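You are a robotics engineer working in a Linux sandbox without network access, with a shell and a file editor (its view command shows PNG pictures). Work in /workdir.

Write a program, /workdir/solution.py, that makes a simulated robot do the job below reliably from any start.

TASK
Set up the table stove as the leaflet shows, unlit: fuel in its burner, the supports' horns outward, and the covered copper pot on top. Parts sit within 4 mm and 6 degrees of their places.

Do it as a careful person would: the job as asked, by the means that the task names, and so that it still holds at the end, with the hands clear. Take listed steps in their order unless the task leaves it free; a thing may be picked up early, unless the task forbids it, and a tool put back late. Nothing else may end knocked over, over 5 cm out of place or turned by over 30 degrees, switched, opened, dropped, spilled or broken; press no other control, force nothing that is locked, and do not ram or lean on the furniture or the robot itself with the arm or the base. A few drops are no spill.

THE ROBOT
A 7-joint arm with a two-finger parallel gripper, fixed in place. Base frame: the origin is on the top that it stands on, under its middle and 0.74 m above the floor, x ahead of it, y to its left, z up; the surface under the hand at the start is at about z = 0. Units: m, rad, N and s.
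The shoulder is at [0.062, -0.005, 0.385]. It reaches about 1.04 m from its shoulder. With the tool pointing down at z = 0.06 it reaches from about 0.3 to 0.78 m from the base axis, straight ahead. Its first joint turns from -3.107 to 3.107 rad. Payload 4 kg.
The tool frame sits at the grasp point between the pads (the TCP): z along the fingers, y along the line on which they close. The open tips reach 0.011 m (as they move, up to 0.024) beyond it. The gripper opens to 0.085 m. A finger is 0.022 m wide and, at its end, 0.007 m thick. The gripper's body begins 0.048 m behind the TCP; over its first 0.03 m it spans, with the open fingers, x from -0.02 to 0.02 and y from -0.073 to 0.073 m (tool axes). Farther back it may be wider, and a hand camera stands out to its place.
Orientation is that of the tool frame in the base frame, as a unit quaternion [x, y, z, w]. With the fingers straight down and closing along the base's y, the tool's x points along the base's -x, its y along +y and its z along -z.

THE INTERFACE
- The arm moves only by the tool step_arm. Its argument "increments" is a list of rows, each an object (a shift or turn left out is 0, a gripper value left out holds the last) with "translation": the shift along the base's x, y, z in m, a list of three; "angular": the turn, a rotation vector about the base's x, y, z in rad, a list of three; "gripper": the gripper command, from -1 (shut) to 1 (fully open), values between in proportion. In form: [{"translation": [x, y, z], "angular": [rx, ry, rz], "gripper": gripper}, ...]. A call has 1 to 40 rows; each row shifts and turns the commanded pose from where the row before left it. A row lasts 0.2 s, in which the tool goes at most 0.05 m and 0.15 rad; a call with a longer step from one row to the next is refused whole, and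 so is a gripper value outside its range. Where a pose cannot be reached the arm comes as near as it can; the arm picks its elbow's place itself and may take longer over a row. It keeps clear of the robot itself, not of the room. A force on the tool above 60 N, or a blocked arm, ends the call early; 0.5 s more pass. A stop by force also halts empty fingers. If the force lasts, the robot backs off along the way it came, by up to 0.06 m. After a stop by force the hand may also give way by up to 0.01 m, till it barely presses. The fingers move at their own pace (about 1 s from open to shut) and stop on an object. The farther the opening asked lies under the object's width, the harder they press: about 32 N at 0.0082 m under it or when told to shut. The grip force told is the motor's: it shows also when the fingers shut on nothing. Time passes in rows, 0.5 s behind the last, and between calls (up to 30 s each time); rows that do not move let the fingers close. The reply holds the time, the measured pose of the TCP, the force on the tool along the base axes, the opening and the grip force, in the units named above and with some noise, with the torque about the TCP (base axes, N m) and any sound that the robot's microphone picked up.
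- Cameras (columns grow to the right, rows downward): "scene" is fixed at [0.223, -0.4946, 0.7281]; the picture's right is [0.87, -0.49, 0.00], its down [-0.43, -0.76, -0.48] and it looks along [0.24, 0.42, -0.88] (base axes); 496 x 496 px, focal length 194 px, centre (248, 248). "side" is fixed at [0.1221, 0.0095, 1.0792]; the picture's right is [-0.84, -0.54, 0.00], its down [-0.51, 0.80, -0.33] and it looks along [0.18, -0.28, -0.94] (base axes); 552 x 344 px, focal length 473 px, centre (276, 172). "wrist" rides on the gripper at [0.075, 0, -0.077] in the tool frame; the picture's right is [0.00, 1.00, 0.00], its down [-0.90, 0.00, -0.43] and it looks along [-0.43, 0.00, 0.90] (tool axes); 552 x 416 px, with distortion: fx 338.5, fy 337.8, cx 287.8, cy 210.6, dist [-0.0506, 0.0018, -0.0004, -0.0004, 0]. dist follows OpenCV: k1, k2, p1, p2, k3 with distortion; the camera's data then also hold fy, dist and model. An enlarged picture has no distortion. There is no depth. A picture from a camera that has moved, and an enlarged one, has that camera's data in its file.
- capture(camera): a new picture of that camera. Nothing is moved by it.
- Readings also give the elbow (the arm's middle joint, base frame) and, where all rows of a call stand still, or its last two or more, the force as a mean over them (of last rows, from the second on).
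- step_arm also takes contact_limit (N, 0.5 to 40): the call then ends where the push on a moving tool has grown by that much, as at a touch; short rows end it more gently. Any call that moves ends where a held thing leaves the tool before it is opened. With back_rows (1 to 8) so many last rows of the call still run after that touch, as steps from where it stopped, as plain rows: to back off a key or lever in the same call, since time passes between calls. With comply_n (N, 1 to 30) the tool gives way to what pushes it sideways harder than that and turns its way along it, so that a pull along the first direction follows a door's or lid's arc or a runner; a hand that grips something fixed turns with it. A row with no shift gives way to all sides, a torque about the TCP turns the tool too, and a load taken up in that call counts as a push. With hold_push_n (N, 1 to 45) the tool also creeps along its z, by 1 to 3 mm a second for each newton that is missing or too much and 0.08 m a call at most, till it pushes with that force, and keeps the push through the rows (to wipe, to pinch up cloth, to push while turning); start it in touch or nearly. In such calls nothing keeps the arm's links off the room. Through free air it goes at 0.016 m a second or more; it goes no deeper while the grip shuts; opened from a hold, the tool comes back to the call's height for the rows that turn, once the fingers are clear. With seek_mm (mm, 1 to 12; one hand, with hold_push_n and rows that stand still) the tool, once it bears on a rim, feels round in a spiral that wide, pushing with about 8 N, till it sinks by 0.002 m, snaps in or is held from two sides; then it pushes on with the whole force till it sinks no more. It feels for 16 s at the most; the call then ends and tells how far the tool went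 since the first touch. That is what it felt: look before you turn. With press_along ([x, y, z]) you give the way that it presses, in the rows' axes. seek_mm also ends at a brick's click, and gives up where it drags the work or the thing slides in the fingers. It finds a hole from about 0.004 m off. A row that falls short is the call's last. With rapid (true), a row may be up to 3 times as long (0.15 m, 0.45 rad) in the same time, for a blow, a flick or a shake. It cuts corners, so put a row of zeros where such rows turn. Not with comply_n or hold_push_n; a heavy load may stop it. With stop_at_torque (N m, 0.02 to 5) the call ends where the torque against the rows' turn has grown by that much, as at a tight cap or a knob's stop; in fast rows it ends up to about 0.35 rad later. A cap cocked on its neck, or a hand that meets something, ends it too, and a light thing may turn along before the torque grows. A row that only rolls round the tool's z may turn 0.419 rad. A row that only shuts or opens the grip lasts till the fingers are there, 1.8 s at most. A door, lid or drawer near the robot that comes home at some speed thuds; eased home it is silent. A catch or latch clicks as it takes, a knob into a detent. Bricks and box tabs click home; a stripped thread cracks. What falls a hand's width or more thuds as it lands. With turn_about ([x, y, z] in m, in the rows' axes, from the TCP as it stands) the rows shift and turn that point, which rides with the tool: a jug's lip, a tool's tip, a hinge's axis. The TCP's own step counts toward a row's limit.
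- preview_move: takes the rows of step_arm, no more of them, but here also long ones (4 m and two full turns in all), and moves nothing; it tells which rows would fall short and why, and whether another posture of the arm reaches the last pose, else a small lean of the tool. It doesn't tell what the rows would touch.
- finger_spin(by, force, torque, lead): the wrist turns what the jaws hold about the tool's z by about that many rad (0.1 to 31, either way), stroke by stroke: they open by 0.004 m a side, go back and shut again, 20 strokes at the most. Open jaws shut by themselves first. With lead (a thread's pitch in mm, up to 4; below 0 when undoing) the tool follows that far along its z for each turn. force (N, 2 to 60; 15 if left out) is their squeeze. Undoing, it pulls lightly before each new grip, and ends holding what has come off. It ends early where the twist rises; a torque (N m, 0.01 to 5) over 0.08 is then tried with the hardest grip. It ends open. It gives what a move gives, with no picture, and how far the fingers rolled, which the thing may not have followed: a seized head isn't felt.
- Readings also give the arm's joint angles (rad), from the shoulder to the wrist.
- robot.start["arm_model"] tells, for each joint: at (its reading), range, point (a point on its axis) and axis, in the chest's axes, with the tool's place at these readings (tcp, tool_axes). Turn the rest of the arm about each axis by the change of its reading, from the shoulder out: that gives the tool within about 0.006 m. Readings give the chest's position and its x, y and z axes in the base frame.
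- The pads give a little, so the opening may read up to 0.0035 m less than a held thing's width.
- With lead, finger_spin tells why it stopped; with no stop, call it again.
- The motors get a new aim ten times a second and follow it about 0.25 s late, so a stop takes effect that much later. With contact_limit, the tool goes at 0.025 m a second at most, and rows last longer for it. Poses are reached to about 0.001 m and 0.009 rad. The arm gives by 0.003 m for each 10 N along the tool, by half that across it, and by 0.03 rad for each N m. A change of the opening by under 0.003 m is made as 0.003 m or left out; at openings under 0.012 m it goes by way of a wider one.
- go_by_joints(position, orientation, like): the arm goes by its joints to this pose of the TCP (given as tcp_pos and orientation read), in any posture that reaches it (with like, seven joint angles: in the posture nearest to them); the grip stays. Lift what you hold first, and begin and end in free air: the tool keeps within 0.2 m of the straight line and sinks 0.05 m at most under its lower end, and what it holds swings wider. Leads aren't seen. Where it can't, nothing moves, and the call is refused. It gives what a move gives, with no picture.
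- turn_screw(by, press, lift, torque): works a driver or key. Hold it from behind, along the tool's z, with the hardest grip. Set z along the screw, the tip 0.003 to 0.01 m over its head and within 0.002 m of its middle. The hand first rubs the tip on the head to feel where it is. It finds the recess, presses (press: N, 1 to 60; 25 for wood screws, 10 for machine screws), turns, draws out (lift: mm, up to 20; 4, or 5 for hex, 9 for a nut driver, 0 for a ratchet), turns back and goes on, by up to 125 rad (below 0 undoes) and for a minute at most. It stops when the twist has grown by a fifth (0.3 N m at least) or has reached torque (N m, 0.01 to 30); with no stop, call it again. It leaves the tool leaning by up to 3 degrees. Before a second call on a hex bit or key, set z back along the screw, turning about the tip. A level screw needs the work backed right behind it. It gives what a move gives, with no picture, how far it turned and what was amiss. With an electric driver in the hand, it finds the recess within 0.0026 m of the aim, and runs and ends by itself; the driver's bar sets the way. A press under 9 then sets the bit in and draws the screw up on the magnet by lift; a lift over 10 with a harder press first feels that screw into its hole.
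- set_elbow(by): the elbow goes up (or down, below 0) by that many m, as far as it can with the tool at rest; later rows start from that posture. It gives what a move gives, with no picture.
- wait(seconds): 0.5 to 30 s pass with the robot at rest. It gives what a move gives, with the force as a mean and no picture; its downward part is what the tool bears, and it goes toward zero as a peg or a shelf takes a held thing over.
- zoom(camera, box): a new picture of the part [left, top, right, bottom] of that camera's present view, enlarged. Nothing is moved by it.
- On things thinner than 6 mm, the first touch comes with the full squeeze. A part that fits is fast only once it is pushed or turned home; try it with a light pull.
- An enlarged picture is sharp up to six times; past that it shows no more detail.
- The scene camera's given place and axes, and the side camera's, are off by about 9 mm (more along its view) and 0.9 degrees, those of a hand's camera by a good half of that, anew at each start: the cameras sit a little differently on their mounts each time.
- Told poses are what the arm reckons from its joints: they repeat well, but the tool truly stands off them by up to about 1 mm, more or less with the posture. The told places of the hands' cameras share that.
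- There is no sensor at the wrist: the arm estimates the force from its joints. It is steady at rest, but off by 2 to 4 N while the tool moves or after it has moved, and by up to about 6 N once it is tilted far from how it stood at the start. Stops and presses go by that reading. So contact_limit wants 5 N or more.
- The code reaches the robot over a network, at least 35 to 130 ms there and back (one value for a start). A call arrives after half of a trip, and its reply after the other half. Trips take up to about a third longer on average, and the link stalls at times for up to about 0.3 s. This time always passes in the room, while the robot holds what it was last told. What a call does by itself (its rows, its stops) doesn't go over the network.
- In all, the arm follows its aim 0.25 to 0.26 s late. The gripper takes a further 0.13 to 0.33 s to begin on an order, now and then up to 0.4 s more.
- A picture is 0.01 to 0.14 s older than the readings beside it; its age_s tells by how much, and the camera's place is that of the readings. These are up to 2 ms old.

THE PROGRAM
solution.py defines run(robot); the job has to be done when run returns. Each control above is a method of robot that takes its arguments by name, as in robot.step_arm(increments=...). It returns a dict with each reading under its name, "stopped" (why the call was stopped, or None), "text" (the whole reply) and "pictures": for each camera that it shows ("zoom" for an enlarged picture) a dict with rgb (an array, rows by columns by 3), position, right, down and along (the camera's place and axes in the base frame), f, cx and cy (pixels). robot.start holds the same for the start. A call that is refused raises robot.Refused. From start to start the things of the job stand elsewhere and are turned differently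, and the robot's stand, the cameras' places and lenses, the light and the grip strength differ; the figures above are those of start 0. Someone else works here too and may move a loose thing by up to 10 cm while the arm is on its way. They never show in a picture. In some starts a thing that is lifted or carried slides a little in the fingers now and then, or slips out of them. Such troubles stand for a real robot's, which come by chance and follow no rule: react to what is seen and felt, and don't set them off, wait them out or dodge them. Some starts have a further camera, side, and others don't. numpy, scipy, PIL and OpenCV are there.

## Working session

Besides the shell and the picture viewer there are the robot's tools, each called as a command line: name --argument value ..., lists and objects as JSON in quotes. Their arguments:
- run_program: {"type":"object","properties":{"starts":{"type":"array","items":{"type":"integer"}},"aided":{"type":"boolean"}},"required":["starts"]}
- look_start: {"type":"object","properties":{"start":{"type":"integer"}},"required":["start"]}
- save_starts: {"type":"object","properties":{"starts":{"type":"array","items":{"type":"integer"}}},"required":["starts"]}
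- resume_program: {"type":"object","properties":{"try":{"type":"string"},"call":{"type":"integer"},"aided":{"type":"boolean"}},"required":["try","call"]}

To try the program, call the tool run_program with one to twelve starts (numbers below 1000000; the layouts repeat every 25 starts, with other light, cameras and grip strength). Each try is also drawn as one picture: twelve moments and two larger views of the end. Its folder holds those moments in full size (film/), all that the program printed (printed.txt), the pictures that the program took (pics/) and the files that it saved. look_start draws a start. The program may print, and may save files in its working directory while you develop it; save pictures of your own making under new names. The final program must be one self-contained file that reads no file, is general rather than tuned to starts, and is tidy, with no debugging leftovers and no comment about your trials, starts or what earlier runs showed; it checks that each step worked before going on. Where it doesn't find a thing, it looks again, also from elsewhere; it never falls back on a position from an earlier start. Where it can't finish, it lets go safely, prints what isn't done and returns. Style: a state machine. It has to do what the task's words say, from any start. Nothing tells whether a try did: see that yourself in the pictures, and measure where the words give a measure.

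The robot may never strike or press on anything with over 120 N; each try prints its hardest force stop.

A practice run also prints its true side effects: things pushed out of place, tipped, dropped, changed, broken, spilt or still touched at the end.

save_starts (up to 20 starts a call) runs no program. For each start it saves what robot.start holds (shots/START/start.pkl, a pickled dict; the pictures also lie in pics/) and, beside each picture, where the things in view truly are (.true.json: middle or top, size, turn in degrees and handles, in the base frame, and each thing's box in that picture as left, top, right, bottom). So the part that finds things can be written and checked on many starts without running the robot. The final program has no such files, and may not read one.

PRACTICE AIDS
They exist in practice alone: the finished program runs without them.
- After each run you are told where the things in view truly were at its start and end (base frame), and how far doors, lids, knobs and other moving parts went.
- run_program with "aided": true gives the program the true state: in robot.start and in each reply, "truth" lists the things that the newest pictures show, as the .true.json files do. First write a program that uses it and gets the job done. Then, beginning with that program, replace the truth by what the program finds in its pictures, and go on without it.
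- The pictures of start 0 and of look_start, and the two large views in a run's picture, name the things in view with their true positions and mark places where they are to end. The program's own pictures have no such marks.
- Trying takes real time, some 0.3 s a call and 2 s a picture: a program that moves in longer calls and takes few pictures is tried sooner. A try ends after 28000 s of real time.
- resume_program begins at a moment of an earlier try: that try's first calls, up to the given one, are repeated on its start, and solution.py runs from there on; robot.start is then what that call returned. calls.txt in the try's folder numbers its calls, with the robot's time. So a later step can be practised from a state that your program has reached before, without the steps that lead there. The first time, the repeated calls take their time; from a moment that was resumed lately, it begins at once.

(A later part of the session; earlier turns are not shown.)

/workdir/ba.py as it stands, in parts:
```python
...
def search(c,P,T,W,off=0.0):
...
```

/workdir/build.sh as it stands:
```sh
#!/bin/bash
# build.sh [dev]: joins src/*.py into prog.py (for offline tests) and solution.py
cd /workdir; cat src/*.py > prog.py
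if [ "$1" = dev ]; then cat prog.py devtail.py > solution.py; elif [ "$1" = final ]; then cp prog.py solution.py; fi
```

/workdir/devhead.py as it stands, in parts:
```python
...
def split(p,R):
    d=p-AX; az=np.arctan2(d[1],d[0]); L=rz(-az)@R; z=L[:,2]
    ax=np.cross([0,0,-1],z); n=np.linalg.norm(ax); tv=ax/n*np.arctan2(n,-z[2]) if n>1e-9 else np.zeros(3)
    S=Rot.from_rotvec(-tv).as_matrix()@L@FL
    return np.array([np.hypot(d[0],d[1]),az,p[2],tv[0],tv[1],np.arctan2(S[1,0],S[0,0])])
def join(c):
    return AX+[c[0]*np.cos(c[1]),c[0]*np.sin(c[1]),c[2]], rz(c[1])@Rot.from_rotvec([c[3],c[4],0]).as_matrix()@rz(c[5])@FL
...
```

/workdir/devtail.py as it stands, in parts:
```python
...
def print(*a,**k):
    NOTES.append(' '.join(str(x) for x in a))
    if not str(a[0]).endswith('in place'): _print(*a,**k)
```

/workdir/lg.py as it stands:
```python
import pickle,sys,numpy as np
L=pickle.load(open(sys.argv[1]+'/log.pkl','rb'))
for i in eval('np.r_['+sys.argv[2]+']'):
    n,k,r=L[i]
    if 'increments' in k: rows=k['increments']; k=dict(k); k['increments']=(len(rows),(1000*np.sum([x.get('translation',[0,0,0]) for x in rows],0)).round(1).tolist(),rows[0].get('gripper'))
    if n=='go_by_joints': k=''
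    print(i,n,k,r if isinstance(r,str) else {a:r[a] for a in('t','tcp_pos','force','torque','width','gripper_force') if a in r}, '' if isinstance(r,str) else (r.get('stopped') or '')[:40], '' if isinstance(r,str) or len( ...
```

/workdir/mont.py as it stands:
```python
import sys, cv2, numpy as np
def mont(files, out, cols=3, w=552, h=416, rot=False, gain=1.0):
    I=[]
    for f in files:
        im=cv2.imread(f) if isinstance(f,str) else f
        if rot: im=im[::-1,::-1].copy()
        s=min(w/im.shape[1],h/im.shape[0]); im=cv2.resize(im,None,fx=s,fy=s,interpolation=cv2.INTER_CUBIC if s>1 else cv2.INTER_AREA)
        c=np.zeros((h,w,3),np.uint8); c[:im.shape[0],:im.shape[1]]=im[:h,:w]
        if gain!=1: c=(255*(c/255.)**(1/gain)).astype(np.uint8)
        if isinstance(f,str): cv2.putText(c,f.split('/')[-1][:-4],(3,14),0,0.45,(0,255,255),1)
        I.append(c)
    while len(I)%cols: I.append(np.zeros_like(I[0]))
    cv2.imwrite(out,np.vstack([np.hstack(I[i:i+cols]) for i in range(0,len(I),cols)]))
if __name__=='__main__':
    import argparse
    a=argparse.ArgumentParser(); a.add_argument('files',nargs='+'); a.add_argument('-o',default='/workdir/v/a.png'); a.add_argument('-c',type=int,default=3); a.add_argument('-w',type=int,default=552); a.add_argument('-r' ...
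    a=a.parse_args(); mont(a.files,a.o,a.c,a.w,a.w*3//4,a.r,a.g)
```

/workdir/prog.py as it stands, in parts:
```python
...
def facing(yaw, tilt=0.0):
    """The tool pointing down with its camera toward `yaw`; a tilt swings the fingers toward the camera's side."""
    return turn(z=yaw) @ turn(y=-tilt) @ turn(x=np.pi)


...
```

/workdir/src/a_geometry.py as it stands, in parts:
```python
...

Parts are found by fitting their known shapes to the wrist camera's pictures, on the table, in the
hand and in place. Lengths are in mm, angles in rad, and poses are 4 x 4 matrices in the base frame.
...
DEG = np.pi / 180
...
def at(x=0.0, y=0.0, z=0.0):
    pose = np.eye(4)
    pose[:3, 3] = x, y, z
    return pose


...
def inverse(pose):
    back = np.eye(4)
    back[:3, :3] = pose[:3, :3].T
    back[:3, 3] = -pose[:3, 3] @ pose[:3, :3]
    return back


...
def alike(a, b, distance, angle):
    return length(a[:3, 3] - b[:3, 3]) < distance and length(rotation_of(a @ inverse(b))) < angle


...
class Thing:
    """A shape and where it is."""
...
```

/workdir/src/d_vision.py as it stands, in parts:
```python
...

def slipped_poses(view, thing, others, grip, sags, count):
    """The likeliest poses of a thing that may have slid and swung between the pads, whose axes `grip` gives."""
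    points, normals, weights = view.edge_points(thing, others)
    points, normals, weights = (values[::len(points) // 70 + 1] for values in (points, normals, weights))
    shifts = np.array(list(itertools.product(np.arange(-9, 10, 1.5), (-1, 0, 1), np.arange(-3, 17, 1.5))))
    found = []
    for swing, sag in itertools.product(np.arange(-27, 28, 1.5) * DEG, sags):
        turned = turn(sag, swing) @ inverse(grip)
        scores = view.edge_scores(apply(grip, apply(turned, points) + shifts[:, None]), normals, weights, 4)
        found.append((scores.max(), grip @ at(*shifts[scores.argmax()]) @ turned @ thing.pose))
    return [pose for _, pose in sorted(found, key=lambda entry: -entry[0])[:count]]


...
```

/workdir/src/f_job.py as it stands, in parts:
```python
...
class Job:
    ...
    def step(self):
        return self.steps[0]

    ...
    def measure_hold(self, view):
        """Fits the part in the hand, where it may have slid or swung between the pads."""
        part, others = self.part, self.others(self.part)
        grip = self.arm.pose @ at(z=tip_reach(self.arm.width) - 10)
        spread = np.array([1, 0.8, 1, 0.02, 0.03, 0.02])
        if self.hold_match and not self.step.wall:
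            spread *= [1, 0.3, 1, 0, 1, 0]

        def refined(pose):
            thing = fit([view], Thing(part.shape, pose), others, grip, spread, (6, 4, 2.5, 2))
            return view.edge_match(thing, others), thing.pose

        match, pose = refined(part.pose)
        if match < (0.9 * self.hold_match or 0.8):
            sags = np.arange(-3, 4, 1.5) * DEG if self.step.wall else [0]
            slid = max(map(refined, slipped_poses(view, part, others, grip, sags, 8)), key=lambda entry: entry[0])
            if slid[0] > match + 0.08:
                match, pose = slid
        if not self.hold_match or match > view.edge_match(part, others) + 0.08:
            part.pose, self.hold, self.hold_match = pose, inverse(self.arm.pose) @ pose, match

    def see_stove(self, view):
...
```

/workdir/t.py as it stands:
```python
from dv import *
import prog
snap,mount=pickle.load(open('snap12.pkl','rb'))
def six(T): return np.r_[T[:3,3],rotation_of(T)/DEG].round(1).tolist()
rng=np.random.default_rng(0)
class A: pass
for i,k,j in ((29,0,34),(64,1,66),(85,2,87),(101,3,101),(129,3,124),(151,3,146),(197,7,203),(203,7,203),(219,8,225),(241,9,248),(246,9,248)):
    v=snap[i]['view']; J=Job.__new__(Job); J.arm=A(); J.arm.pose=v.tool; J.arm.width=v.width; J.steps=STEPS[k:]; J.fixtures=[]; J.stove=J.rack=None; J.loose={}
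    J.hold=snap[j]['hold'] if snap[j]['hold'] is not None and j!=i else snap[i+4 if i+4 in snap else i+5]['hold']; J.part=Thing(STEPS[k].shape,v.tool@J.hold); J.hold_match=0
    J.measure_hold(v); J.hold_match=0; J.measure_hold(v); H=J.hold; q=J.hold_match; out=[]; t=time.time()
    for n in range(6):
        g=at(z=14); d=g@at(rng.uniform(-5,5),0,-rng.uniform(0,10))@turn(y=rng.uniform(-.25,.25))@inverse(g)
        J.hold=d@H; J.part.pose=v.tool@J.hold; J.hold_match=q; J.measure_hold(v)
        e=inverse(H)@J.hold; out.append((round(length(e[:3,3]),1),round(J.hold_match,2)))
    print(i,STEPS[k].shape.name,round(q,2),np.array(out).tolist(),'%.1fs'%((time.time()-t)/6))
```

```bash
cd /workdir && python - <<'E'
p='src/f_job.py'; s=open(p).read()
s=s.replace('''        if match < (0.9 * self.hold_match or 0.8):
            sags = np.arange(-3, 4, 1.5) * DEG if self.step.wall else [0]
            slid = max(map(refined, slipped_poses(view, part, others, grip, sags, 8)), key=lambda entry: entry[0])
            if slid[0] > match + 0.08:
                match, pose = slid
''','''        sags = np.arange(-3, 4, 1.5) * DEG if self.step.wall else [0]
        while match < (0.9 * self.hold_match or 0.8):
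            slid = max(map(refined, slipped_poses(view, Thing(part.shape, pose), others, grip, sags)), key=lambda entry: entry[0])
            if slid[0] < match + 0.08:
                break
            match, pose = slid
''')
open(p,'w').write(s)
p='src/d_vision.py'; s=open(p).read()
s=s.replace("def slipped_poses(view, thing, others, grip, sags, count):","def slipped_poses(view, thing, others, grip, sags):")
s=s.replace("np.arange(-3, 17, 1.5))))","np.arange(-6, 17, 1.5))))")
s=s.replace('''        found.append((scores.max(), grip @ at(*shifts[scores.argmax()]) @ turned @ thing.pose))
    return [pose for _, pose in sorted(found, key=lambda entry: -entry[0])[:count]]
''','''        found += [(scores[k], grip @ at(*shifts[k]) @ turned @ thing.pose) for k in np.argsort(-scores)[:4]]
    best = []
    for _, pose in sorted(found, key=lambda entry: -entry[0]):
        if len(best) < 12 and not any(alike(pose, other, 2.5, 2.5 * DEG) for other in best):
            best.append(pose)
    return best
''')
open(p,'w').write(s)
s=open('t.py').read()
s=s.replace("J.hold=snap[j]['hold'] if snap[j]['hold'] is not None and j!=i else snap[i+4 if i+4 in snap else i+5]['hold'];","J.hold=snap[j]['hold'] if k else inverse(at(z=18)@facing(0,12*DEG)@at(z=-10.5)) ;").replace("(101,3,101),(129,3,124),(151,3,146)","(101,3,107),(129,3,131),(151,3,153)").replace("(29,0,34),","(29,0,34),(34,0,34),(61,1,66),")
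open('t.py','w').write(s)
E
./build.sh dev; python t.py
```

```text
29 fuel cup 0.79 [[0.1, 0.79], [0.2, 0.79], [0.0, 0.79], [0.0, 0.79], [0.0, 0.79], [0.3, 0.79]] 0.5s
34 fuel cup 0.83 [[0.0, 0.82], [0.2, 0.83], [0.3, 0.83], [0.3, 0.83], [0.1, 0.83], [0.0, 0.83]] 0.4s
61 fuel block 0.78 [[1.1, 0.73], [0.1, 0.79], [0.0, 0.78], [0.1, 0.78], [1.0, 0.75], [0.7, 0.77]] 0.3s
64 fuel block 0.88 [[0.0, 0.89], [0.3, 0.88], [0.2, 0.88], [2.5, 0.83], [0.2, 0.88], [0.3, 0.88]] 0.4s
85 flame spreader 0.77 [[0.2, 0.76], [0.5, 0.74], [0.0, 0.77], [0.3, 0.76], [0.0, 0.77], [0.2, 0.76]] 0.6s
101 pot support 0.84 [[1.6, 0.82], [1.4, 0.83], [1.4, 0.83], [1.5, 0.83], [1.5, 0.83], [0.1, 0.83]] 0.5s
129 pot support 0.85 [[0.7, 0.83], [0.0, 0.85], [0.7, 0.84], [0.2, 0.85], [0.6, 0.84], [0.8, 0.84]] 0.5s
151 pot support 0.62 [[0.3, 0.61], [1.1, 0.63], [4.6, 0.58], [0.4, 0.62], [4.5, 0.58], [0.2, 0.62]] 0.5s
197 trivet ring 0.85 [[1.7, 0.86], [1.3, 0.86], [2.2, 0.85], [1.3, 0.86], [0.6, 0.86], [0.2, 0.87]] 0.9s
203 trivet ring 0.8 [[0.2, 0.79], [0.9, 0.81], [0.9, 0.81], [0.1, 0.81], [0.2, 0.8], [0.1, 0.8]] 0.9s
219 copper pot 0.92 [[0.2, 0.93], [0.2, 0.91], [0.1, 0.93], [0.4, 0.91], [0.1, 0.92], [0.2, 0.92]] 1.1s
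241 wooden pot lid 0.86 [[0.0, 0.86], [0.0, 0.86], [0.0, 0.86], [0.0, 0.86], [0.0, 0.86], [0.0, 0.86]] 0.6s
246 wooden pot lid 0.85 [[0.0, 0.85], [0.0, 0.85], [0.0, 0.85], [0.0, 0.85], [0.0, 0.85], [0.0, 0.85]] 0.5s
```

run_program --starts '[5,6,4,11,14,22]'

```text
start 5: the program ran to its end; ended at 344 s after 254 calls; force stops 0; side effects: none; picture: runs/013_start5/film.png
truly, at the start (base frame, m): stove base middle [0.342, -0.139, 0.021], turned -89.0 degrees; fuel cup middle [0.183, 0.026, 0.012], turned -26.0 degrees; fuel block middle [0.205, -0.207, 0.014], turned -27.0 degrees; flame spreader middle [0.376, 0.021, 0.026], turned 17.0 degrees; pot support middle [0.238, -0.309, 0.05], turned -19.0 degrees; pot support middle [0.224, -0.349, 0.05], turned -19.0 degrees; pot support middle [0.211, -0.389, 0.05], turned -19.0 degrees; pot support middle [0.197, -0.429, 0.05], turned -19.0 degrees; trivet ring middle [0.239, 0.162, 0.007], turned -85.0 degrees; copper pot middle [0.381, -0.41, 0.028], turned -94.0 degrees; wooden pot lid middle [0.432, 0.278, 0.017], turned 65.0 degrees; leaflet middle [0.574, -0.16, 0.133], turned -90.0 degrees
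truly, at the end (base frame, m): stove base middle [0.342, -0.139, 0.021], turned -89.0 degrees; fuel cup middle [0.341, -0.138, 0.046], turned -10.0 degrees; fuel block middle [0.341, -0.138, 0.057], turned -41.0 degrees; flame spreader middle [0.341, -0.139, 0.06], turned -12.0 degrees; pot support middle [0.408, -0.137, 0.062], turned 1.0 degrees; pot support middle [0.34, -0.072, 0.062], turned 91.0 degrees; pot support middle [0.343, -0.205, 0.062], turned -89.0 degrees; pot support middle [0.275, -0.14, 0.062], turned -178.0 degrees; trivet ring middle [0.342, -0.138, 0.103], turned -113.0 degrees; copper pot middle [0.343, -0.138, 0.129], turned -90.0 degrees; wooden pot lid middle [0.342, -0.137, 0.167], turned -54.0 degrees; leaflet middle [0.574, -0.16, 0.133], turned -90.0 degrees; support holder middle [0.216, -0.368, 0.011], turned -109.0 degrees
mount [2.4, 1.9, -1.3, 0.6, -0.4, -0.2] found 6 True
The stove is set up.
calls 255 t 343.6 wall 408

start 6: the program ran to its end; ended at 429 s after 298 calls; force stops 0; side effects: none; picture: runs/013_start6/film.png
truly, at the start (base frame, m): stove base middle [0.394, 0.075, 0.021], turned -35.0 degrees; fuel cup middle [0.248, 0.167, 0.012], turned 51.0 degrees; fuel block middle [0.255, 0.27, 0.014], turned 140.0 degrees; flame spreader middle [0.184, 0.033, 0.026], turned 65.0 degrees; pot support middle [0.463, -0.164, 0.05], turned 25.0 degrees; pot support middle [0.481, -0.202, 0.05], turned 25.0 degrees; pot support middle [0.499, -0.24, 0.05], turned 25.0 degrees; pot support middle [0.517, -0.278, 0.05], turned 25.0 degrees; trivet ring middle [0.115, 0.282, 0.007], turned -43.0 degrees; copper pot middle [0.597, -0.071, 0.028], turned -47.0 degrees; wooden pot lid middle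 [0.267, 0.513, 0.017], turned -163.0 degrees; leaflet middle [0.608, 0.187, 0.133], turned -45.0 degrees; support holder middle [0.489, -0.222, 0.011], turned -65.0 degrees
truly, at the end (base frame, m): stove base middle [0.394, 0.075, 0.021], turned -35.0 degrees; fuel cup middle [0.395, 0.076, 0.046], turned 61.0 degrees; fuel block middle [0.395, 0.076, 0.057], turned 136.0 degrees; flame spreader middle [0.395, 0.075, 0.06], turned 105.0 degrees; pot support middle [0.432, 0.13, 0.062], turned 55.0 degrees; pot support middle [0.34, 0.113, 0.062], turned 145.0 degrees; pot support middle [0.449, 0.037, 0.062], turned -35.0 degrees; pot support middle [0.356, 0.021, 0.062], turned -125.0 degrees; trivet ring middle [0.394, 0.076, 0.103], turned -61.0 degrees; copper pot middle [0.395, 0.075, 0.129], turned -36.0 degrees; wooden pot lid middle [0.394, 0.075, 0.167], turned 104.0 degrees; leaflet middle [0.626, 0.174, 0.133], turned -46.0 degrees; support holder middle [0.488, -0.222, 0.011], turned -65.0 degrees
mount [-1.4, 5.5, -6.1, -0.4, 0.2, -0.3] found 6 True
place: the pot support stops 4 mm short
#209 go_by_joints stopped: the held thing left the tool; the commanded pose is now the measured one 0.0
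place: the held thing left the tool; the commanded pose is now the measured one
#223 step_arm stopped: stopped in row 4: the held thing left the tool; the commanded pose is now the measured one 0.0
pick: stopped in row 4: the held thing left the tool; the commanded pose is now the measured one
The stove is set up.
calls 299 t 428.6 wall 519

start 4: the program ran to its end; ended at 398 s after 267 calls; force stops 0; side effects: none; picture: runs/013_start4/film.png
truly, at the start (base frame, m): stove base middle [0.375, 0.339, 0.021], turned 13.0 degrees; fuel cup middle [0.22, 0.104, 0.012], turned -173.0 degrees; fuel block middle [-0.012, 0.438, 0.014], turned 159.0 degrees; flame spreader middle [0.374, 0.081, 0.026], turned -60.0 degrees; pot support middle [0.652, 0.223, 0.05], turned 89.0 degrees; pot support middle [0.694, 0.222, 0.05], turned 89.0 degrees; pot support middle [0.736, 0.222, 0.05], turned 89.0 degrees; pot support middle [0.778, 0.221, 0.05], turned 89.0 degrees; trivet ring middle [0.146, 0.267, 0.007], turned 13.0 degrees; copper pot middle [0.691, 0.363, 0.028], turned -9.0 degrees; wooden pot lid middle [0.159, 0.457, 0.017], turned 92.0 degrees; leaflet middle [0.46, 0.574, 0.133], turned 0.0 degrees
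truly, at the end (base frame, m): stove base middle [0.375, 0.339, 0.021], turned 13.0 degrees; fuel cup middle [0.375, 0.34, 0.046], turned -100.0 degrees; fuel block middle [0.374, 0.338, 0.057], turned 51.0 degrees; flame spreader middle [0.376, 0.339, 0.06], turned -18.0 degrees; pot support middle [0.311, 0.324, 0.062], turned -167.0 degrees; pot support middle [0.439, 0.354, 0.062], turned 13.0 degrees; pot support middle [0.39, 0.275, 0.062], turned -77.0 degrees; pot support middle [0.36, 0.403, 0.062], turned 103.0 degrees; trivet ring middle [0.375, 0.339, 0.103], turned -61.0 degrees; copper pot middle [0.374, 0.338, 0.129], turned 13.0 degrees; wooden pot lid middle [0.375, 0.338, 0.167], turned 74.0 degrees; leaflet middle [0.46, 0.574, 0.133], turned 0.0 degrees
mount [0.9, -0.3, -1.6, 0.0, -0.6, 0.3] found 6 True
pick: the pot support is not where it was
The stove is set up.
calls 268 t 397.5 wall 470

start 11: the program ran to its end; ended at 124 s after 108 calls; force stops 0; side effects: none; picture: runs/013_start11/film.png
truly, at the start (base frame, m): stove base middle [0.261, -0.48, 0.021], turned -86.0 degrees; fuel cup middle [0.063, -0.539, 0.012], turned -24.0 degrees; fuel block middle [0.086, -0.445, 0.014], turned -81.0 degrees; flame spreader middle [0.322, -0.286, 0.026], turned -178.0 degrees; pot support middle [0.085, -0.641, 0.05], turned 24.0 degrees; pot support middle [0.102, -0.679, 0.05], turned 24.0 degrees; pot support middle [0.119, -0.718, 0.05], turned 24.0 degrees; pot support middle [0.136, -0.756, 0.05], turned 24.0 degrees; trivet ring middle [0.079, -0.223, 0.007], turned -57.0 degrees; copper pot middle [0.289, -0.784, 0.028], turned -105.0 degrees; wooden pot lid middle [0.362, -0.125, 0.017], turned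 109.0 degrees; leaflet middle [0.509, -0.543, 0.133], turned -93.0 degrees
truly, at the end (base frame, m): stove base middle [0.261, -0.48, 0.021], turned -86.0 degrees; fuel cup middle [0.063, -0.539, 0.012], turned -24.0 degrees; fuel block middle [0.086, -0.445, 0.014], turned -81.0 degrees; flame spreader middle [0.322, -0.286, 0.026], turned -178.0 degrees; pot support middle [0.085, -0.641, 0.05], turned 24.0 degrees; pot support middle [0.102, -0.679, 0.05], turned 24.0 degrees; pot support middle [0.119, -0.718, 0.05], turned 24.0 degrees; pot support middle [0.136, -0.756, 0.05], turned 24.0 degrees; trivet ring middle [0.079, -0.223, 0.007], turned -57.0 degrees; copper pot middle [0.289, -0.784, 0.028], turned -105.0 degrees; wooden pot lid middle [0.362, -0.125, 0.017], turned 109.0 degrees; leaflet middle [0.509, -0.543, 0.133], turned -93.0 degrees; support holder middle [0.11, -0.699, 0.011], turned -66.0 degrees
mount [0.0, 0.0, 0.0, 0.0, 0.0, 0.0] found 0 False
measure: the stove base is not where it was
mount [0.0, 0.0, 0.0, 0.0, 0.0, 0.0] found 0 False
measure: the stove base is not where it was
mount [0.0, 0.0, 0.0, 0.0, 0.0, 0.0] found 0 False
measure: the stove base is not where it was
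mount [0.0, 0.0, 0.0, 0.0, 0.0, 0.0] found 0 False
measure: the stove base is not where it was
mount [0.0, 0.0, 0.0, 0.0, 0.0, 0.0] found 0 False
measure: the stove base is not where it was
mount [0.0, 0.0, 0.0, 0.0, 0.0, 0.0] found 0 False
measure: the stove base is not where it was
mount [0.0, 0.0, 0.0, 0.0, 0.0, 0.0] found 0 False
measure: the stove base is not where it was
mount [0.0, 0.0, 0.0, 0.0, 0.0, 0.0] found 0 False
measure: the stove base is not where it was
mount [0.0, 0.0, 0.0, 0.0, 0.0, 0.0] found 0 False
measure: the stove base is not where it was
calls 109 t 124.3 wall 132

start 14: the program ran to its end; ended at 89 s after 58 calls; force stops 0; side effects: stove fuel is still touched; picture: runs/013_start14/film.png
truly, at the start (base frame, m): stove base middle [0.034, -0.479, 0.021], turned 137.0 degrees; fuel cup middle [0.279, -0.51, 0.012], turned -77.0 degrees; fuel block middle [0.232, -0.417, 0.014], turned -43.0 degrees; flame spreader middle [0.203, -0.607, 0.026], turned 151.0 degrees; pot support middle [0.106, -0.335, 0.05], turned -143.0 degrees; pot support middle [0.081, -0.301, 0.05], turned -143.0 degrees; pot support middle [0.055, -0.268, 0.05], turned -143.0 degrees; pot support middle [0.03, -0.235, 0.05], turned -143.0 degrees; trivet ring middle [0.376, -0.589, 0.007], turned 135.0 degrees; copper pot middle [-0.176, -0.348, 0.028], turned 135.0 degrees; wooden pot lid middle [0.305, -0.817, 0.017], turned 125.0 degrees; support holder middle [0.069, -0.284, 0.011], turned 127.0 degrees
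truly, at the end (base frame, m): stove base middle [0.034, -0.479, 0.021], turned 137.0 degrees; fuel cup middle [0.034, -0.479, 0.046], turned -120.0 degrees; fuel block middle [0.232, -0.418, 0.249], turned -44.0 degrees; flame spreader middle [0.203, -0.607, 0.026], turned 151.0 degrees; pot support middle [0.106, -0.335, 0.05], turned -143.0 degrees; pot support middle [0.081, -0.301, 0.05], turned -143.0 degrees; pot support middle [0.055, -0.268, 0.05], turned -143.0 degrees; pot support middle [0.03, -0.235, 0.05], turned -143.0 degrees; trivet ring middle [0.376, -0.589, 0.007], turned 135.0 degrees; copper pot middle [-0.176, -0.348, 0.028], turned 135.0 degrees; wooden pot lid middle [0.305, -0.817, 0.017], turned 125.0 degrees; support holder middle [0.069, -0.284, 0.011], turned 127.0 degrees
mount [0.4, -3.1, 7.8, -0.0, -0.2, 0.4] found 6 True
place: no way to set the fuel block down
place: no way to set the fuel block down
place: no way to set the fuel block down
place: no way to set the fuel block down
place: no way to set the fuel block down
place: no way to set the fuel block down
place: no way to set the fuel block down
place: no way to set the fuel block down
place: no way to set the fuel block down
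calls 59 t 88.9 wall 96

start 22: the program ran to its end; ended at 359 s after 265 calls; force stops 0; side effects: none; picture: runs/013_start22/film.png
truly, at the start (base frame, m): stove base middle [0.596, -0.126, 0.021], turned -44.0 degrees; fuel cup middle [0.339, -0.196, 0.012], turned -148.0 degrees; fuel block middle [0.455, -0.252, 0.014], turned 113.0 degrees; flame spreader middle [0.479, 0.037, 0.026], turned 179.0 degrees; pot support middle [0.58, -0.34, 0.05], turned 52.0 degrees; pot support middle [0.613, -0.365, 0.05], turned 52.0 degrees; pot support middle [0.646, -0.391, 0.05], turned 52.0 degrees; pot support middle [0.679, -0.417, 0.05], turned 52.0 degrees; trivet ring middle [0.288, 0.107, 0.007], turned -34.0 degrees; copper pot middle [0.812, -0.312, 0.028], turned -29.0 degrees; wooden pot lid middle [0.492, 0.286, 0.017], turned -46.0 degrees
truly, at the end (base frame, m): stove base middle [0.596, -0.126, 0.021], turned -44.0 degrees; fuel cup middle [0.597, -0.126, 0.046], turned 169.0 degrees; flame spreader middle [0.596, -0.125, 0.06], turned 178.0 degrees; pot support middle [0.641, -0.078, 0.062], turned 46.0 degrees; pot support middle [0.548, -0.081, 0.062], turned 136.0 degrees; pot support middle [0.551, -0.173, 0.062], turned -133.0 degrees; trivet ring middle [0.597, -0.126, 0.103], turned 11.0 degrees; copper pot middle [0.597, -0.126, 0.129], turned -43.0 degrees; wooden pot lid middle [0.598, -0.125, 0.167], turned -133.0 degrees; leaflet middle [0.766, 0.045, 0.133], turned -45.0 degrees; support holder middle [0.629, -0.379, 0.011], turned -38.0 degrees
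mount [-3.4, 2.6, -1.6, 0.5, -0.4, 0.0] found 6 True
#238 go_by_joints stopped: the held thing left the tool; the commanded pose is now the measured one 0.0
place: the held thing left the tool; the commanded pose is now the measured one
The stove is set up.
calls 266 t 359.1 wall 419
```

```bash
cd /workdir && cat > nt.py <<'E'
"nt.py RUN..: the notable lines of the notes"
import sys,re,ast
for r in sys.argv[1:]:
    print('==',r); P=[];C=[];H=[];S=[]
    for l in open(r+'/notes.txt').read().split('\n'):
        m=re.search(r'\[[^\]]*\]',l)
        v=ast.literal_eval(m.group(0)) if m and ',' in m.group(0) else None
        if ' hold ' in l:
            q=float(l.split('q ')[1].split()[0]); H.append(q)
            if max(map(abs,v))>2.2 or q<.45: print(l)
        elif l.startswith('   stove'):
            q=float(l.split('q ')[1]); S.append(q)
            if max(map(abs,v))>1.3 or q<.5: print(l)
        elif ' at [' in l:
            if max(abs(v[0]),abs(v[1]))>1.5 or v[2]<-2.5: print(l)
        elif ' check ' in l:
            C.append(l.split('] [')[1][:-1].split()[0])
            if max(map(abs,v))>1.6: print(l)
        elif ' picked ' in l:
            P.append(l.split(' [')[0].split()[-1])
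            if max(map(abs,v))>1.6: print(l)
        elif 'touch' in l or l.endswith('in place'): pass
        else: print(l[:170])
    print(' pick',' '.join(P),'\n check',' '.join(C),'\n hold min',min(H or [0]),'stove min',min(S or [0]))
E
python nt.py runs/013_start{5,6,4,14,22}
```

```text
== runs/013_start5
mount [2.4, 1.9, -1.3, 0.6, -0.4, -0.2] found 6 True
#149 hold [-1.7, -1.2, 2.6, 0.0, 3.9, -0.0] q 0.76 w 31.9
The stove is set up.
 pick 0.83 0.88 0.69 0.76 0.79 0.78 0.72 0.91 0.89 0.86 
 check 0.91 0.9 0.87 0.77 0.79 0.59 0.75 0.93 0.88 0.93 
 hold min 0.69 stove min 0.66
== runs/013_start6
mount [-1.4, 5.5, -6.1, -0.4, 0.2, -0.3] found 6 True
   stove [1.4, 0.3, -0.0, -0.0, 0.1, -0.0] q 0.83
   stove [1.4, 0.5, 0.3, -0.0, 0.1, -0.0] q 0.81
place: the pot support stops 4 mm short
#135 hold [-2.7, 0.1, 4.3, 0.0, 4.2, 0.0] q 0.83 w 31.9
#161 hold [-0.8, -1.1, 3.6, -0.0, 2.9, -0.0] q 0.64 w 31.9
#186 hold [-3.4, -1.1, 1.2, -0.0, 0.2, 0.0] q 0.75 w 31.9
#208 hold [5.0, 2.3, 29.5, 0.9, 1.9, -0.9] q 0.88 w 18.3
#209 go_by_joints stopped: the held thing left the tool; the commanded pose is now the measured one 0.0
place: the held thing left the tool; the commanded pose is now the measured one
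#223 step_arm stopped: stopped in row 4: the held thing left the tool; the commanded pose is now the measured one 0.0
pick: stopped in row 4: the held thing left the tool; the commanded pose is now the measured one
#259 hold [0.4, 2.4, 0.6, -1.5, 0.1, -0.2] q 0.73 w 4.1
#287 hold [2.8, 1.0, 7.5, -0.0, -5.4, -0.0] q 0.40 w 29.6
#289 hold [-0.0, 0.0, 0.0, 0.0, 0.0, 0.0] q 0.35 w 29.6
#291 hold [-0.0, 0.0, 0.0, 0.0, 0.0, 0.0] q 0.38 w 29.6
The stove is set up.
 pick 0.9 0.8 0.75 0.78 0.85 0.77 0.8 0.81 0.85 0.73 0.82 
 check 0.91 0.89 0.84 0.75 0.83 0.59 0.83 0.91 0.86 0.86 
 hold min 0.35 stove min 0.55
== runs/013_start4
mount [0.9, -0.3, -1.6, 0.0, -0.6, 0.3] found 6 True
#53 hold [-2.7, -0.1, -0.3, 0.0, -0.1, -0.0] q 0.90 w 36.8
pick: the pot support is not where it was
#185 hold [3.0, 0.4, -0.6, -0.0, 0.5, -0.0] q 0.89 w 32.0
#209 hold [-3.2, -2.2, 2.7, -1.0, -22.2, -0.5] q 0.92 w 15.6
#229 hold [-2.4, -1.0, 6.1, 0.2, 0.5, -0.2] q 0.64 w 4.4
#238 at [-1.0, -0.5, -3.8, -0.1, 0.1, 0.1]
#239 at [-1.1, -0.8, -5.7, -0.2, 0.1, 0.2]
The stove is set up.
 pick 0.81 0.95 0.77 0.62 0.76 0.71 0.74 0.89 0.78 0.88 
 check 0.91 0.82 0.88 0.77 0.84 0.65 0.75 0.92 0.9 0.92 
 hold min 0.59 stove min 0.69
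== runs/013_start14
mount [0.4, -3.1, 7.8, -0.0, -0.2, 0.4] found 6 True
place: no way to set the fuel block down
 pick 0.82 0.86 
 check 0.89 
 hold min 0.67 stove min 0.89
== runs/013_start22
mount [-3.4, 2.6, -1.6, 0.5, -0.4, 0.0] found 6 True
#148 hold [-2.3, -0.2, 0.7, -0.0, 0.3, 0.0] q 0.70 w 31.7
#172 hold [-3.1, 1.0, 1.3, -0.0, 1.3, 0.0] q 0.84 w 31.9
#192 hold [-0.2, -2.3, -0.6, -0.2, 0.1, 0.1] q 0.89 w 16.7
   stove [-1.5, -0.8, 0.3, 0.1, 0.3, -0.0] q 0.92
   stove [-1.5, -0.5, 0.4, 0.1, 0.3, -0.1] q 0.91
#238 go_by_joints stopped: the held thing left the tool; the commanded pose is now the measured one 0.0
place: the held thing left the tool; the commanded pose is now the measured one
The stove is set up.
 pick 0.85 0.94 0.72 0.73 0.8 0.85 0.68 0.9 0.78 0.7 0.89 
 check 0.92 0.86 0.84 0.83 0.82 0.55 0.71 0.92 0.89 0.93 
 hold min 0.67 stove min 0.78
```

View /workdir/runs/013_start6/film.png

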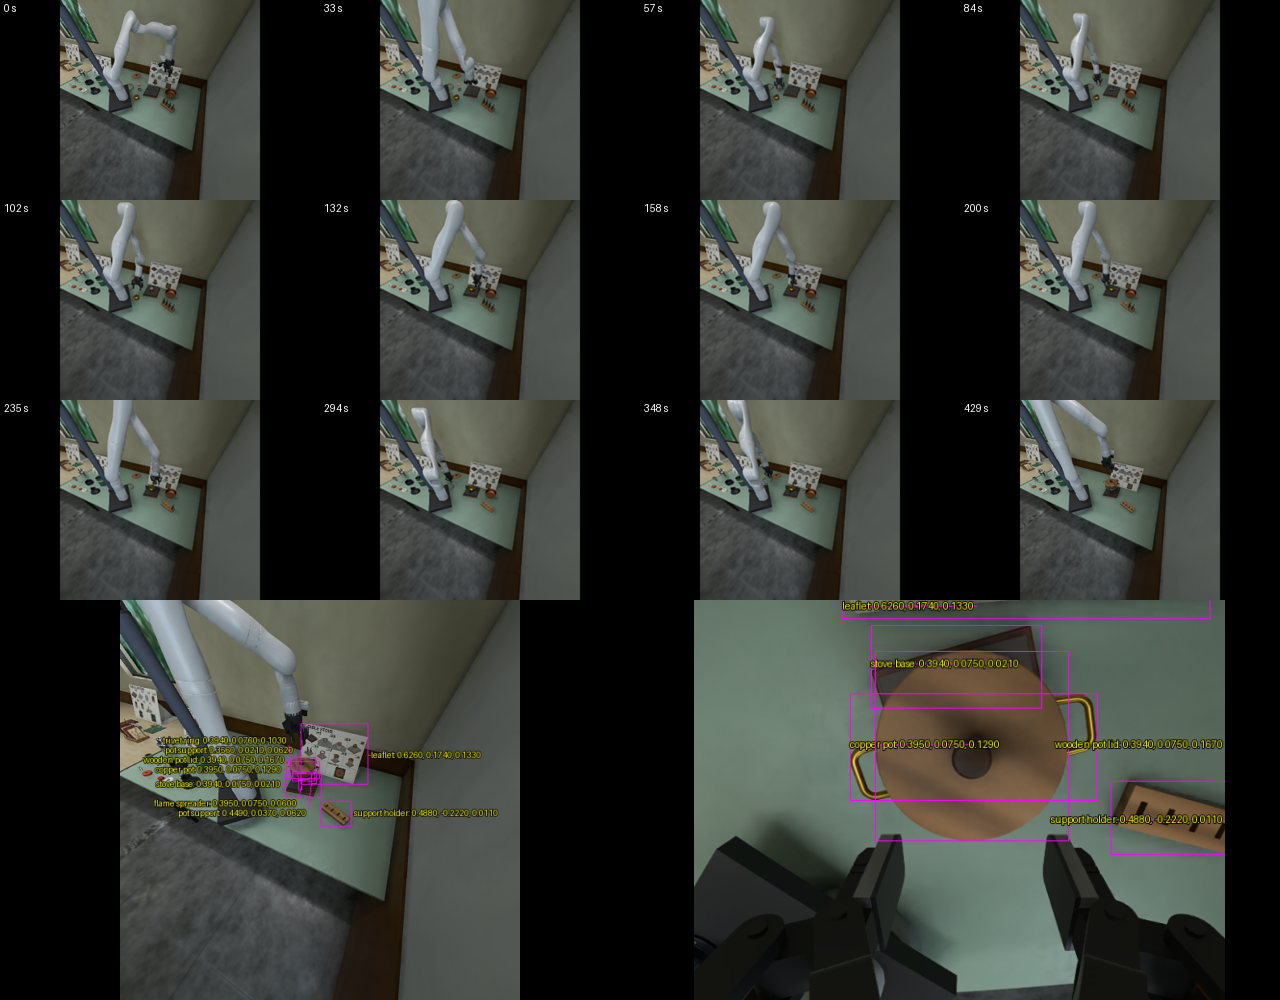

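```bash
cd /workdir && python lg.py runs/013_start6 205:210,220:224,232:237,281:288 | cut -c1-220; python lg.py runs/013_start22 234:240 | cut -c1-220;  python lg.py runs/013_start4 206:210 | cut -c1-220; cat > pics.py <<'E'
"pics.py RUN:i,j RUN:k : montage of logged captures"
import pickle,cv2,sys,numpy as np
from mont import mont
I=[]
for a in sys.argv[1:]:
    r,ii=a.split(':',1); L=pickle.load(open('runs/'+r+'/log.pkl','rb'))
    for i in eval('np.r_['+ii+']'):
        if L[i][0] in('capture','zoom'):
            im=np.ascontiguousarray(list(L[i][2]['pictures'].values())[0]['rgb'][...,::-1]); cv2.putText(im,r[4:]+' #%d'%i,(3,14),0,.5,(0,255,255)); I.append(im)
mont(I,'/workdir/v/a.png',4 if len(I)>9 else 3,460 if len(I)>9 else 552,347 if len(I)>9 else 416,gain=1.4)
E
python pics.py 013_start6:205:230,279:288 013_start4:205:210 013_start22:236:243
```

```text
205 capture {'camera': 'wrist'} {}  
206 step_arm {'increments': (1, [0, 0, 0], -1.0)} {'t': 288.9, 'tcp_pos': [0.1665, 0.3155, 0.0285], 'force': [2.1, -2.4, 0.8], 'torque': [0.43, 0.32, 0.05], 'width': 0.0177, 'gripper_force': 44.5}  
207 step_arm {'increments': (4, [0.0, 0.0, 35.0], None)} {'t': 290.2, 'tcp_pos': [0.1675, 0.316, 0.0644], 'force': [1.6, -0.9, 0.5], 'torque': [0.11, 0.14, -0.15], 'width': 0.0183, 'gripper_force': 0.0}  
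208 capture {'camera': 'wrist'} {}  
209 go_by_joints  {'t': 293.7, 'tcp_pos': [0.1668, 0.3156, 0.0633], 'force': [1.7, -1.1, 0.4], 'torque': [0.07, 0.22, 0.0], 'width': 0.0, 'gripper_force': 35.2} the held thing left the tool; the comman 
220 step_arm {'increments': (12, [4.6, -7.9, -54.5], None), 'contact_limit': 10} {'t': 316.7, 'tcp_pos': [0.1702, 0.315, 0.0287], 'force': [1.6, -0.9, 0.7], 'torque': [0.07, 0.15, 0.07], 'width': 0.038, 'gripper_force': 
221 capture {'camera': 'wrist'} {}  
222 step_arm {'increments': (1, [0, 0, 0], -1.0)} {'t': 318.3, 'tcp_pos': [0.1701, 0.3149, 0.0287], 'force': [0.2, -0.1, 2.1], 'torque': [-0.09, 0.07, -0.01], 'width': 0.0177, 'gripper_force': 45.4}  
223 step_arm {'increments': (4, [0.0, 0.0, 35.0], None)} {'t': 319.8, 'tcp_pos': [0.1702, 0.315, 0.0643], 'force': [2.1, -1.9, -0.6], 'torque': [0.32, 0.24, 0.03], 'width': 0.0, 'gripper_force': 25.1} stopped in row 4: t
232 capture {'camera': 'wrist'} {}  
233 step_arm {'increments': (1, [0.7, -1.6, -14.4], None)} {'t': 339.9, 'tcp_pos': [0.165, 0.3225, 0.0822], 'force': [0.2, -0.6, 0.4], 'torque': [0.03, -0.01, 0.02], 'width': 0.038, 'gripper_force': 0.1}  
234 step_arm {'increments': (12, [5.5, -7.8, -54.2], None), 'contact_limit': 10} {'t': 342.9, 'tcp_pos': [0.1717, 0.3155, 0.0281], 'force': [2.2, -1.2, 1.3], 'torque': [0.11, 0.22, 0.02], 'width': 0.038, 'gripper_force':
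235 capture {'camera': 'wrist'} {}  
236 step_arm {'increments': (1, [0, 0, 0], -1.0)} {'t': 344.5, 'tcp_pos': [0.1717, 0.3157, 0.0282], 'force': [2.0, -1.0, 2.1], 'torque': [0.01, 0.2, -0.03], 'width': 0.0177, 'gripper_force': 44.5}  
281 step_arm {'increments': (1, [0, 0, 0], -1.0)} {'t': 406.1, 'tcp_pos': [0.2678, 0.511, 0.0396], 'force': [1.5, -0.2, 0.5], 'torque': [0.02, 0.13, 0.0], 'width': 0.0296, 'gripper_force': 45.5}  
282 step_arm {'increments': (4, [0.0, 0.0, 35.0], None)} {'t': 407.5, 'tcp_pos': [0.2681, 0.5109, 0.0746], 'force': [3.3, -1.9, -1.8], 'torque': [0.21, 0.41, 0.02], 'width': 0.0296, 'gripper_force': 45.0}  
283 capture {'camera': 'wrist'} {}  
284 go_by_joints  {'t': 409.0, 'tcp_pos': [0.2683, 0.5109, 0.1623], 'force': [0.7, -1.5, -0.9], 'torque': [0.18, -0.01, -0.11], 'width': 0.0296, 'gripper_force': 44.8}  
285 go_by_joints  {'t': 411.2, 'tcp_pos': [0.4082, 0.2924, 0.202], 'force': [1.4, -1.1, -0.7], 'torque': [0.13, 0.27, 0.04], 'width': 0.0296, 'gripper_force': 44.8}  
286 go_by_joints  {'t': 413.4, 'tcp_pos': [0.3927, 0.0729, 0.2243], 'force': [1.2, -0.4, 0.2], 'torque': [0.01, 0.2, 0.03], 'width': 0.0296, 'gripper_force': 45.0}  
287 capture {'camera': 'wrist'} {}  
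234 capture {'camera': 'wrist'} {}  
235 step_arm {'increments': (1, [0, 0, 0], -1.0)} {'t': 320.9, 'tcp_pos': [0.4917, 0.2844, 0.0401], 'force': [-0.3, -0.7, 1.3], 'torque': [0.19, 0.01, -0.07], 'width': 0.0297, 'gripper_force': 31.8}  
236 step_arm {'increments': (4, [0.0, 0.0, 35.0], None)} {'t': 322.2, 'tcp_pos': [0.492, 0.2846, 0.0748], 'force': [0.5, -1.2, -0.5], 'torque': [0.19, 0.08, -0.12], 'width': 0.0297, 'gripper_force': 31.5}  
237 capture {'camera': 'wrist'} {}  
238 go_by_joints  {'t': 324.4, 'tcp_pos': [0.5048, 0.2946, 0.212], 'force': [0.3, -0.7, 2.1], 'torque': [-0.03, -0.02, -0.1], 'width': 0.0, 'gripper_force': 24.6} the held thing left the tool; the comman 
239 step_arm {'increments': (1, [0, 0, 0], 0.3176470588235294)} {'t': 326.1, 'tcp_pos': [0.5029, 0.2936, 0.2072], 'force': [0.6, -1.7, 0.2], 'torque': [0.23, 0.09, -0.01], 'width': 0.0568, 'gripper_force': 0.0}  
206 go_by_joints  {'t': 316.0, 'tcp_pos': [0.1014, 0.3124, 0.1508], 'force': [-1.2, 0.0, -2.1], 'torque': [0.04, -0.11, 0.06], 'width': 0.0156, 'gripper_force': 39.0}  
207 go_by_joints  {'t': 317.7, 'tcp_pos': [0.2391, 0.3843, 0.1561], 'force': [-2.5, -0.7, -1.6], 'torque': [0.16, -0.36, 0.04], 'width': 0.0156, 'gripper_force': 38.9}  
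208 go_by_joints  {'t': 319.7, 'tcp_pos': [0.4103, 0.3868, 0.1616], 'force': [-2.0, 0.9, -1.7], 'torque': [-0.12, -0.27, -0.06], 'width': 0.0156, 'gripper_force': 38.6}  
209 capture {'camera': 'wrist'} {}  
```

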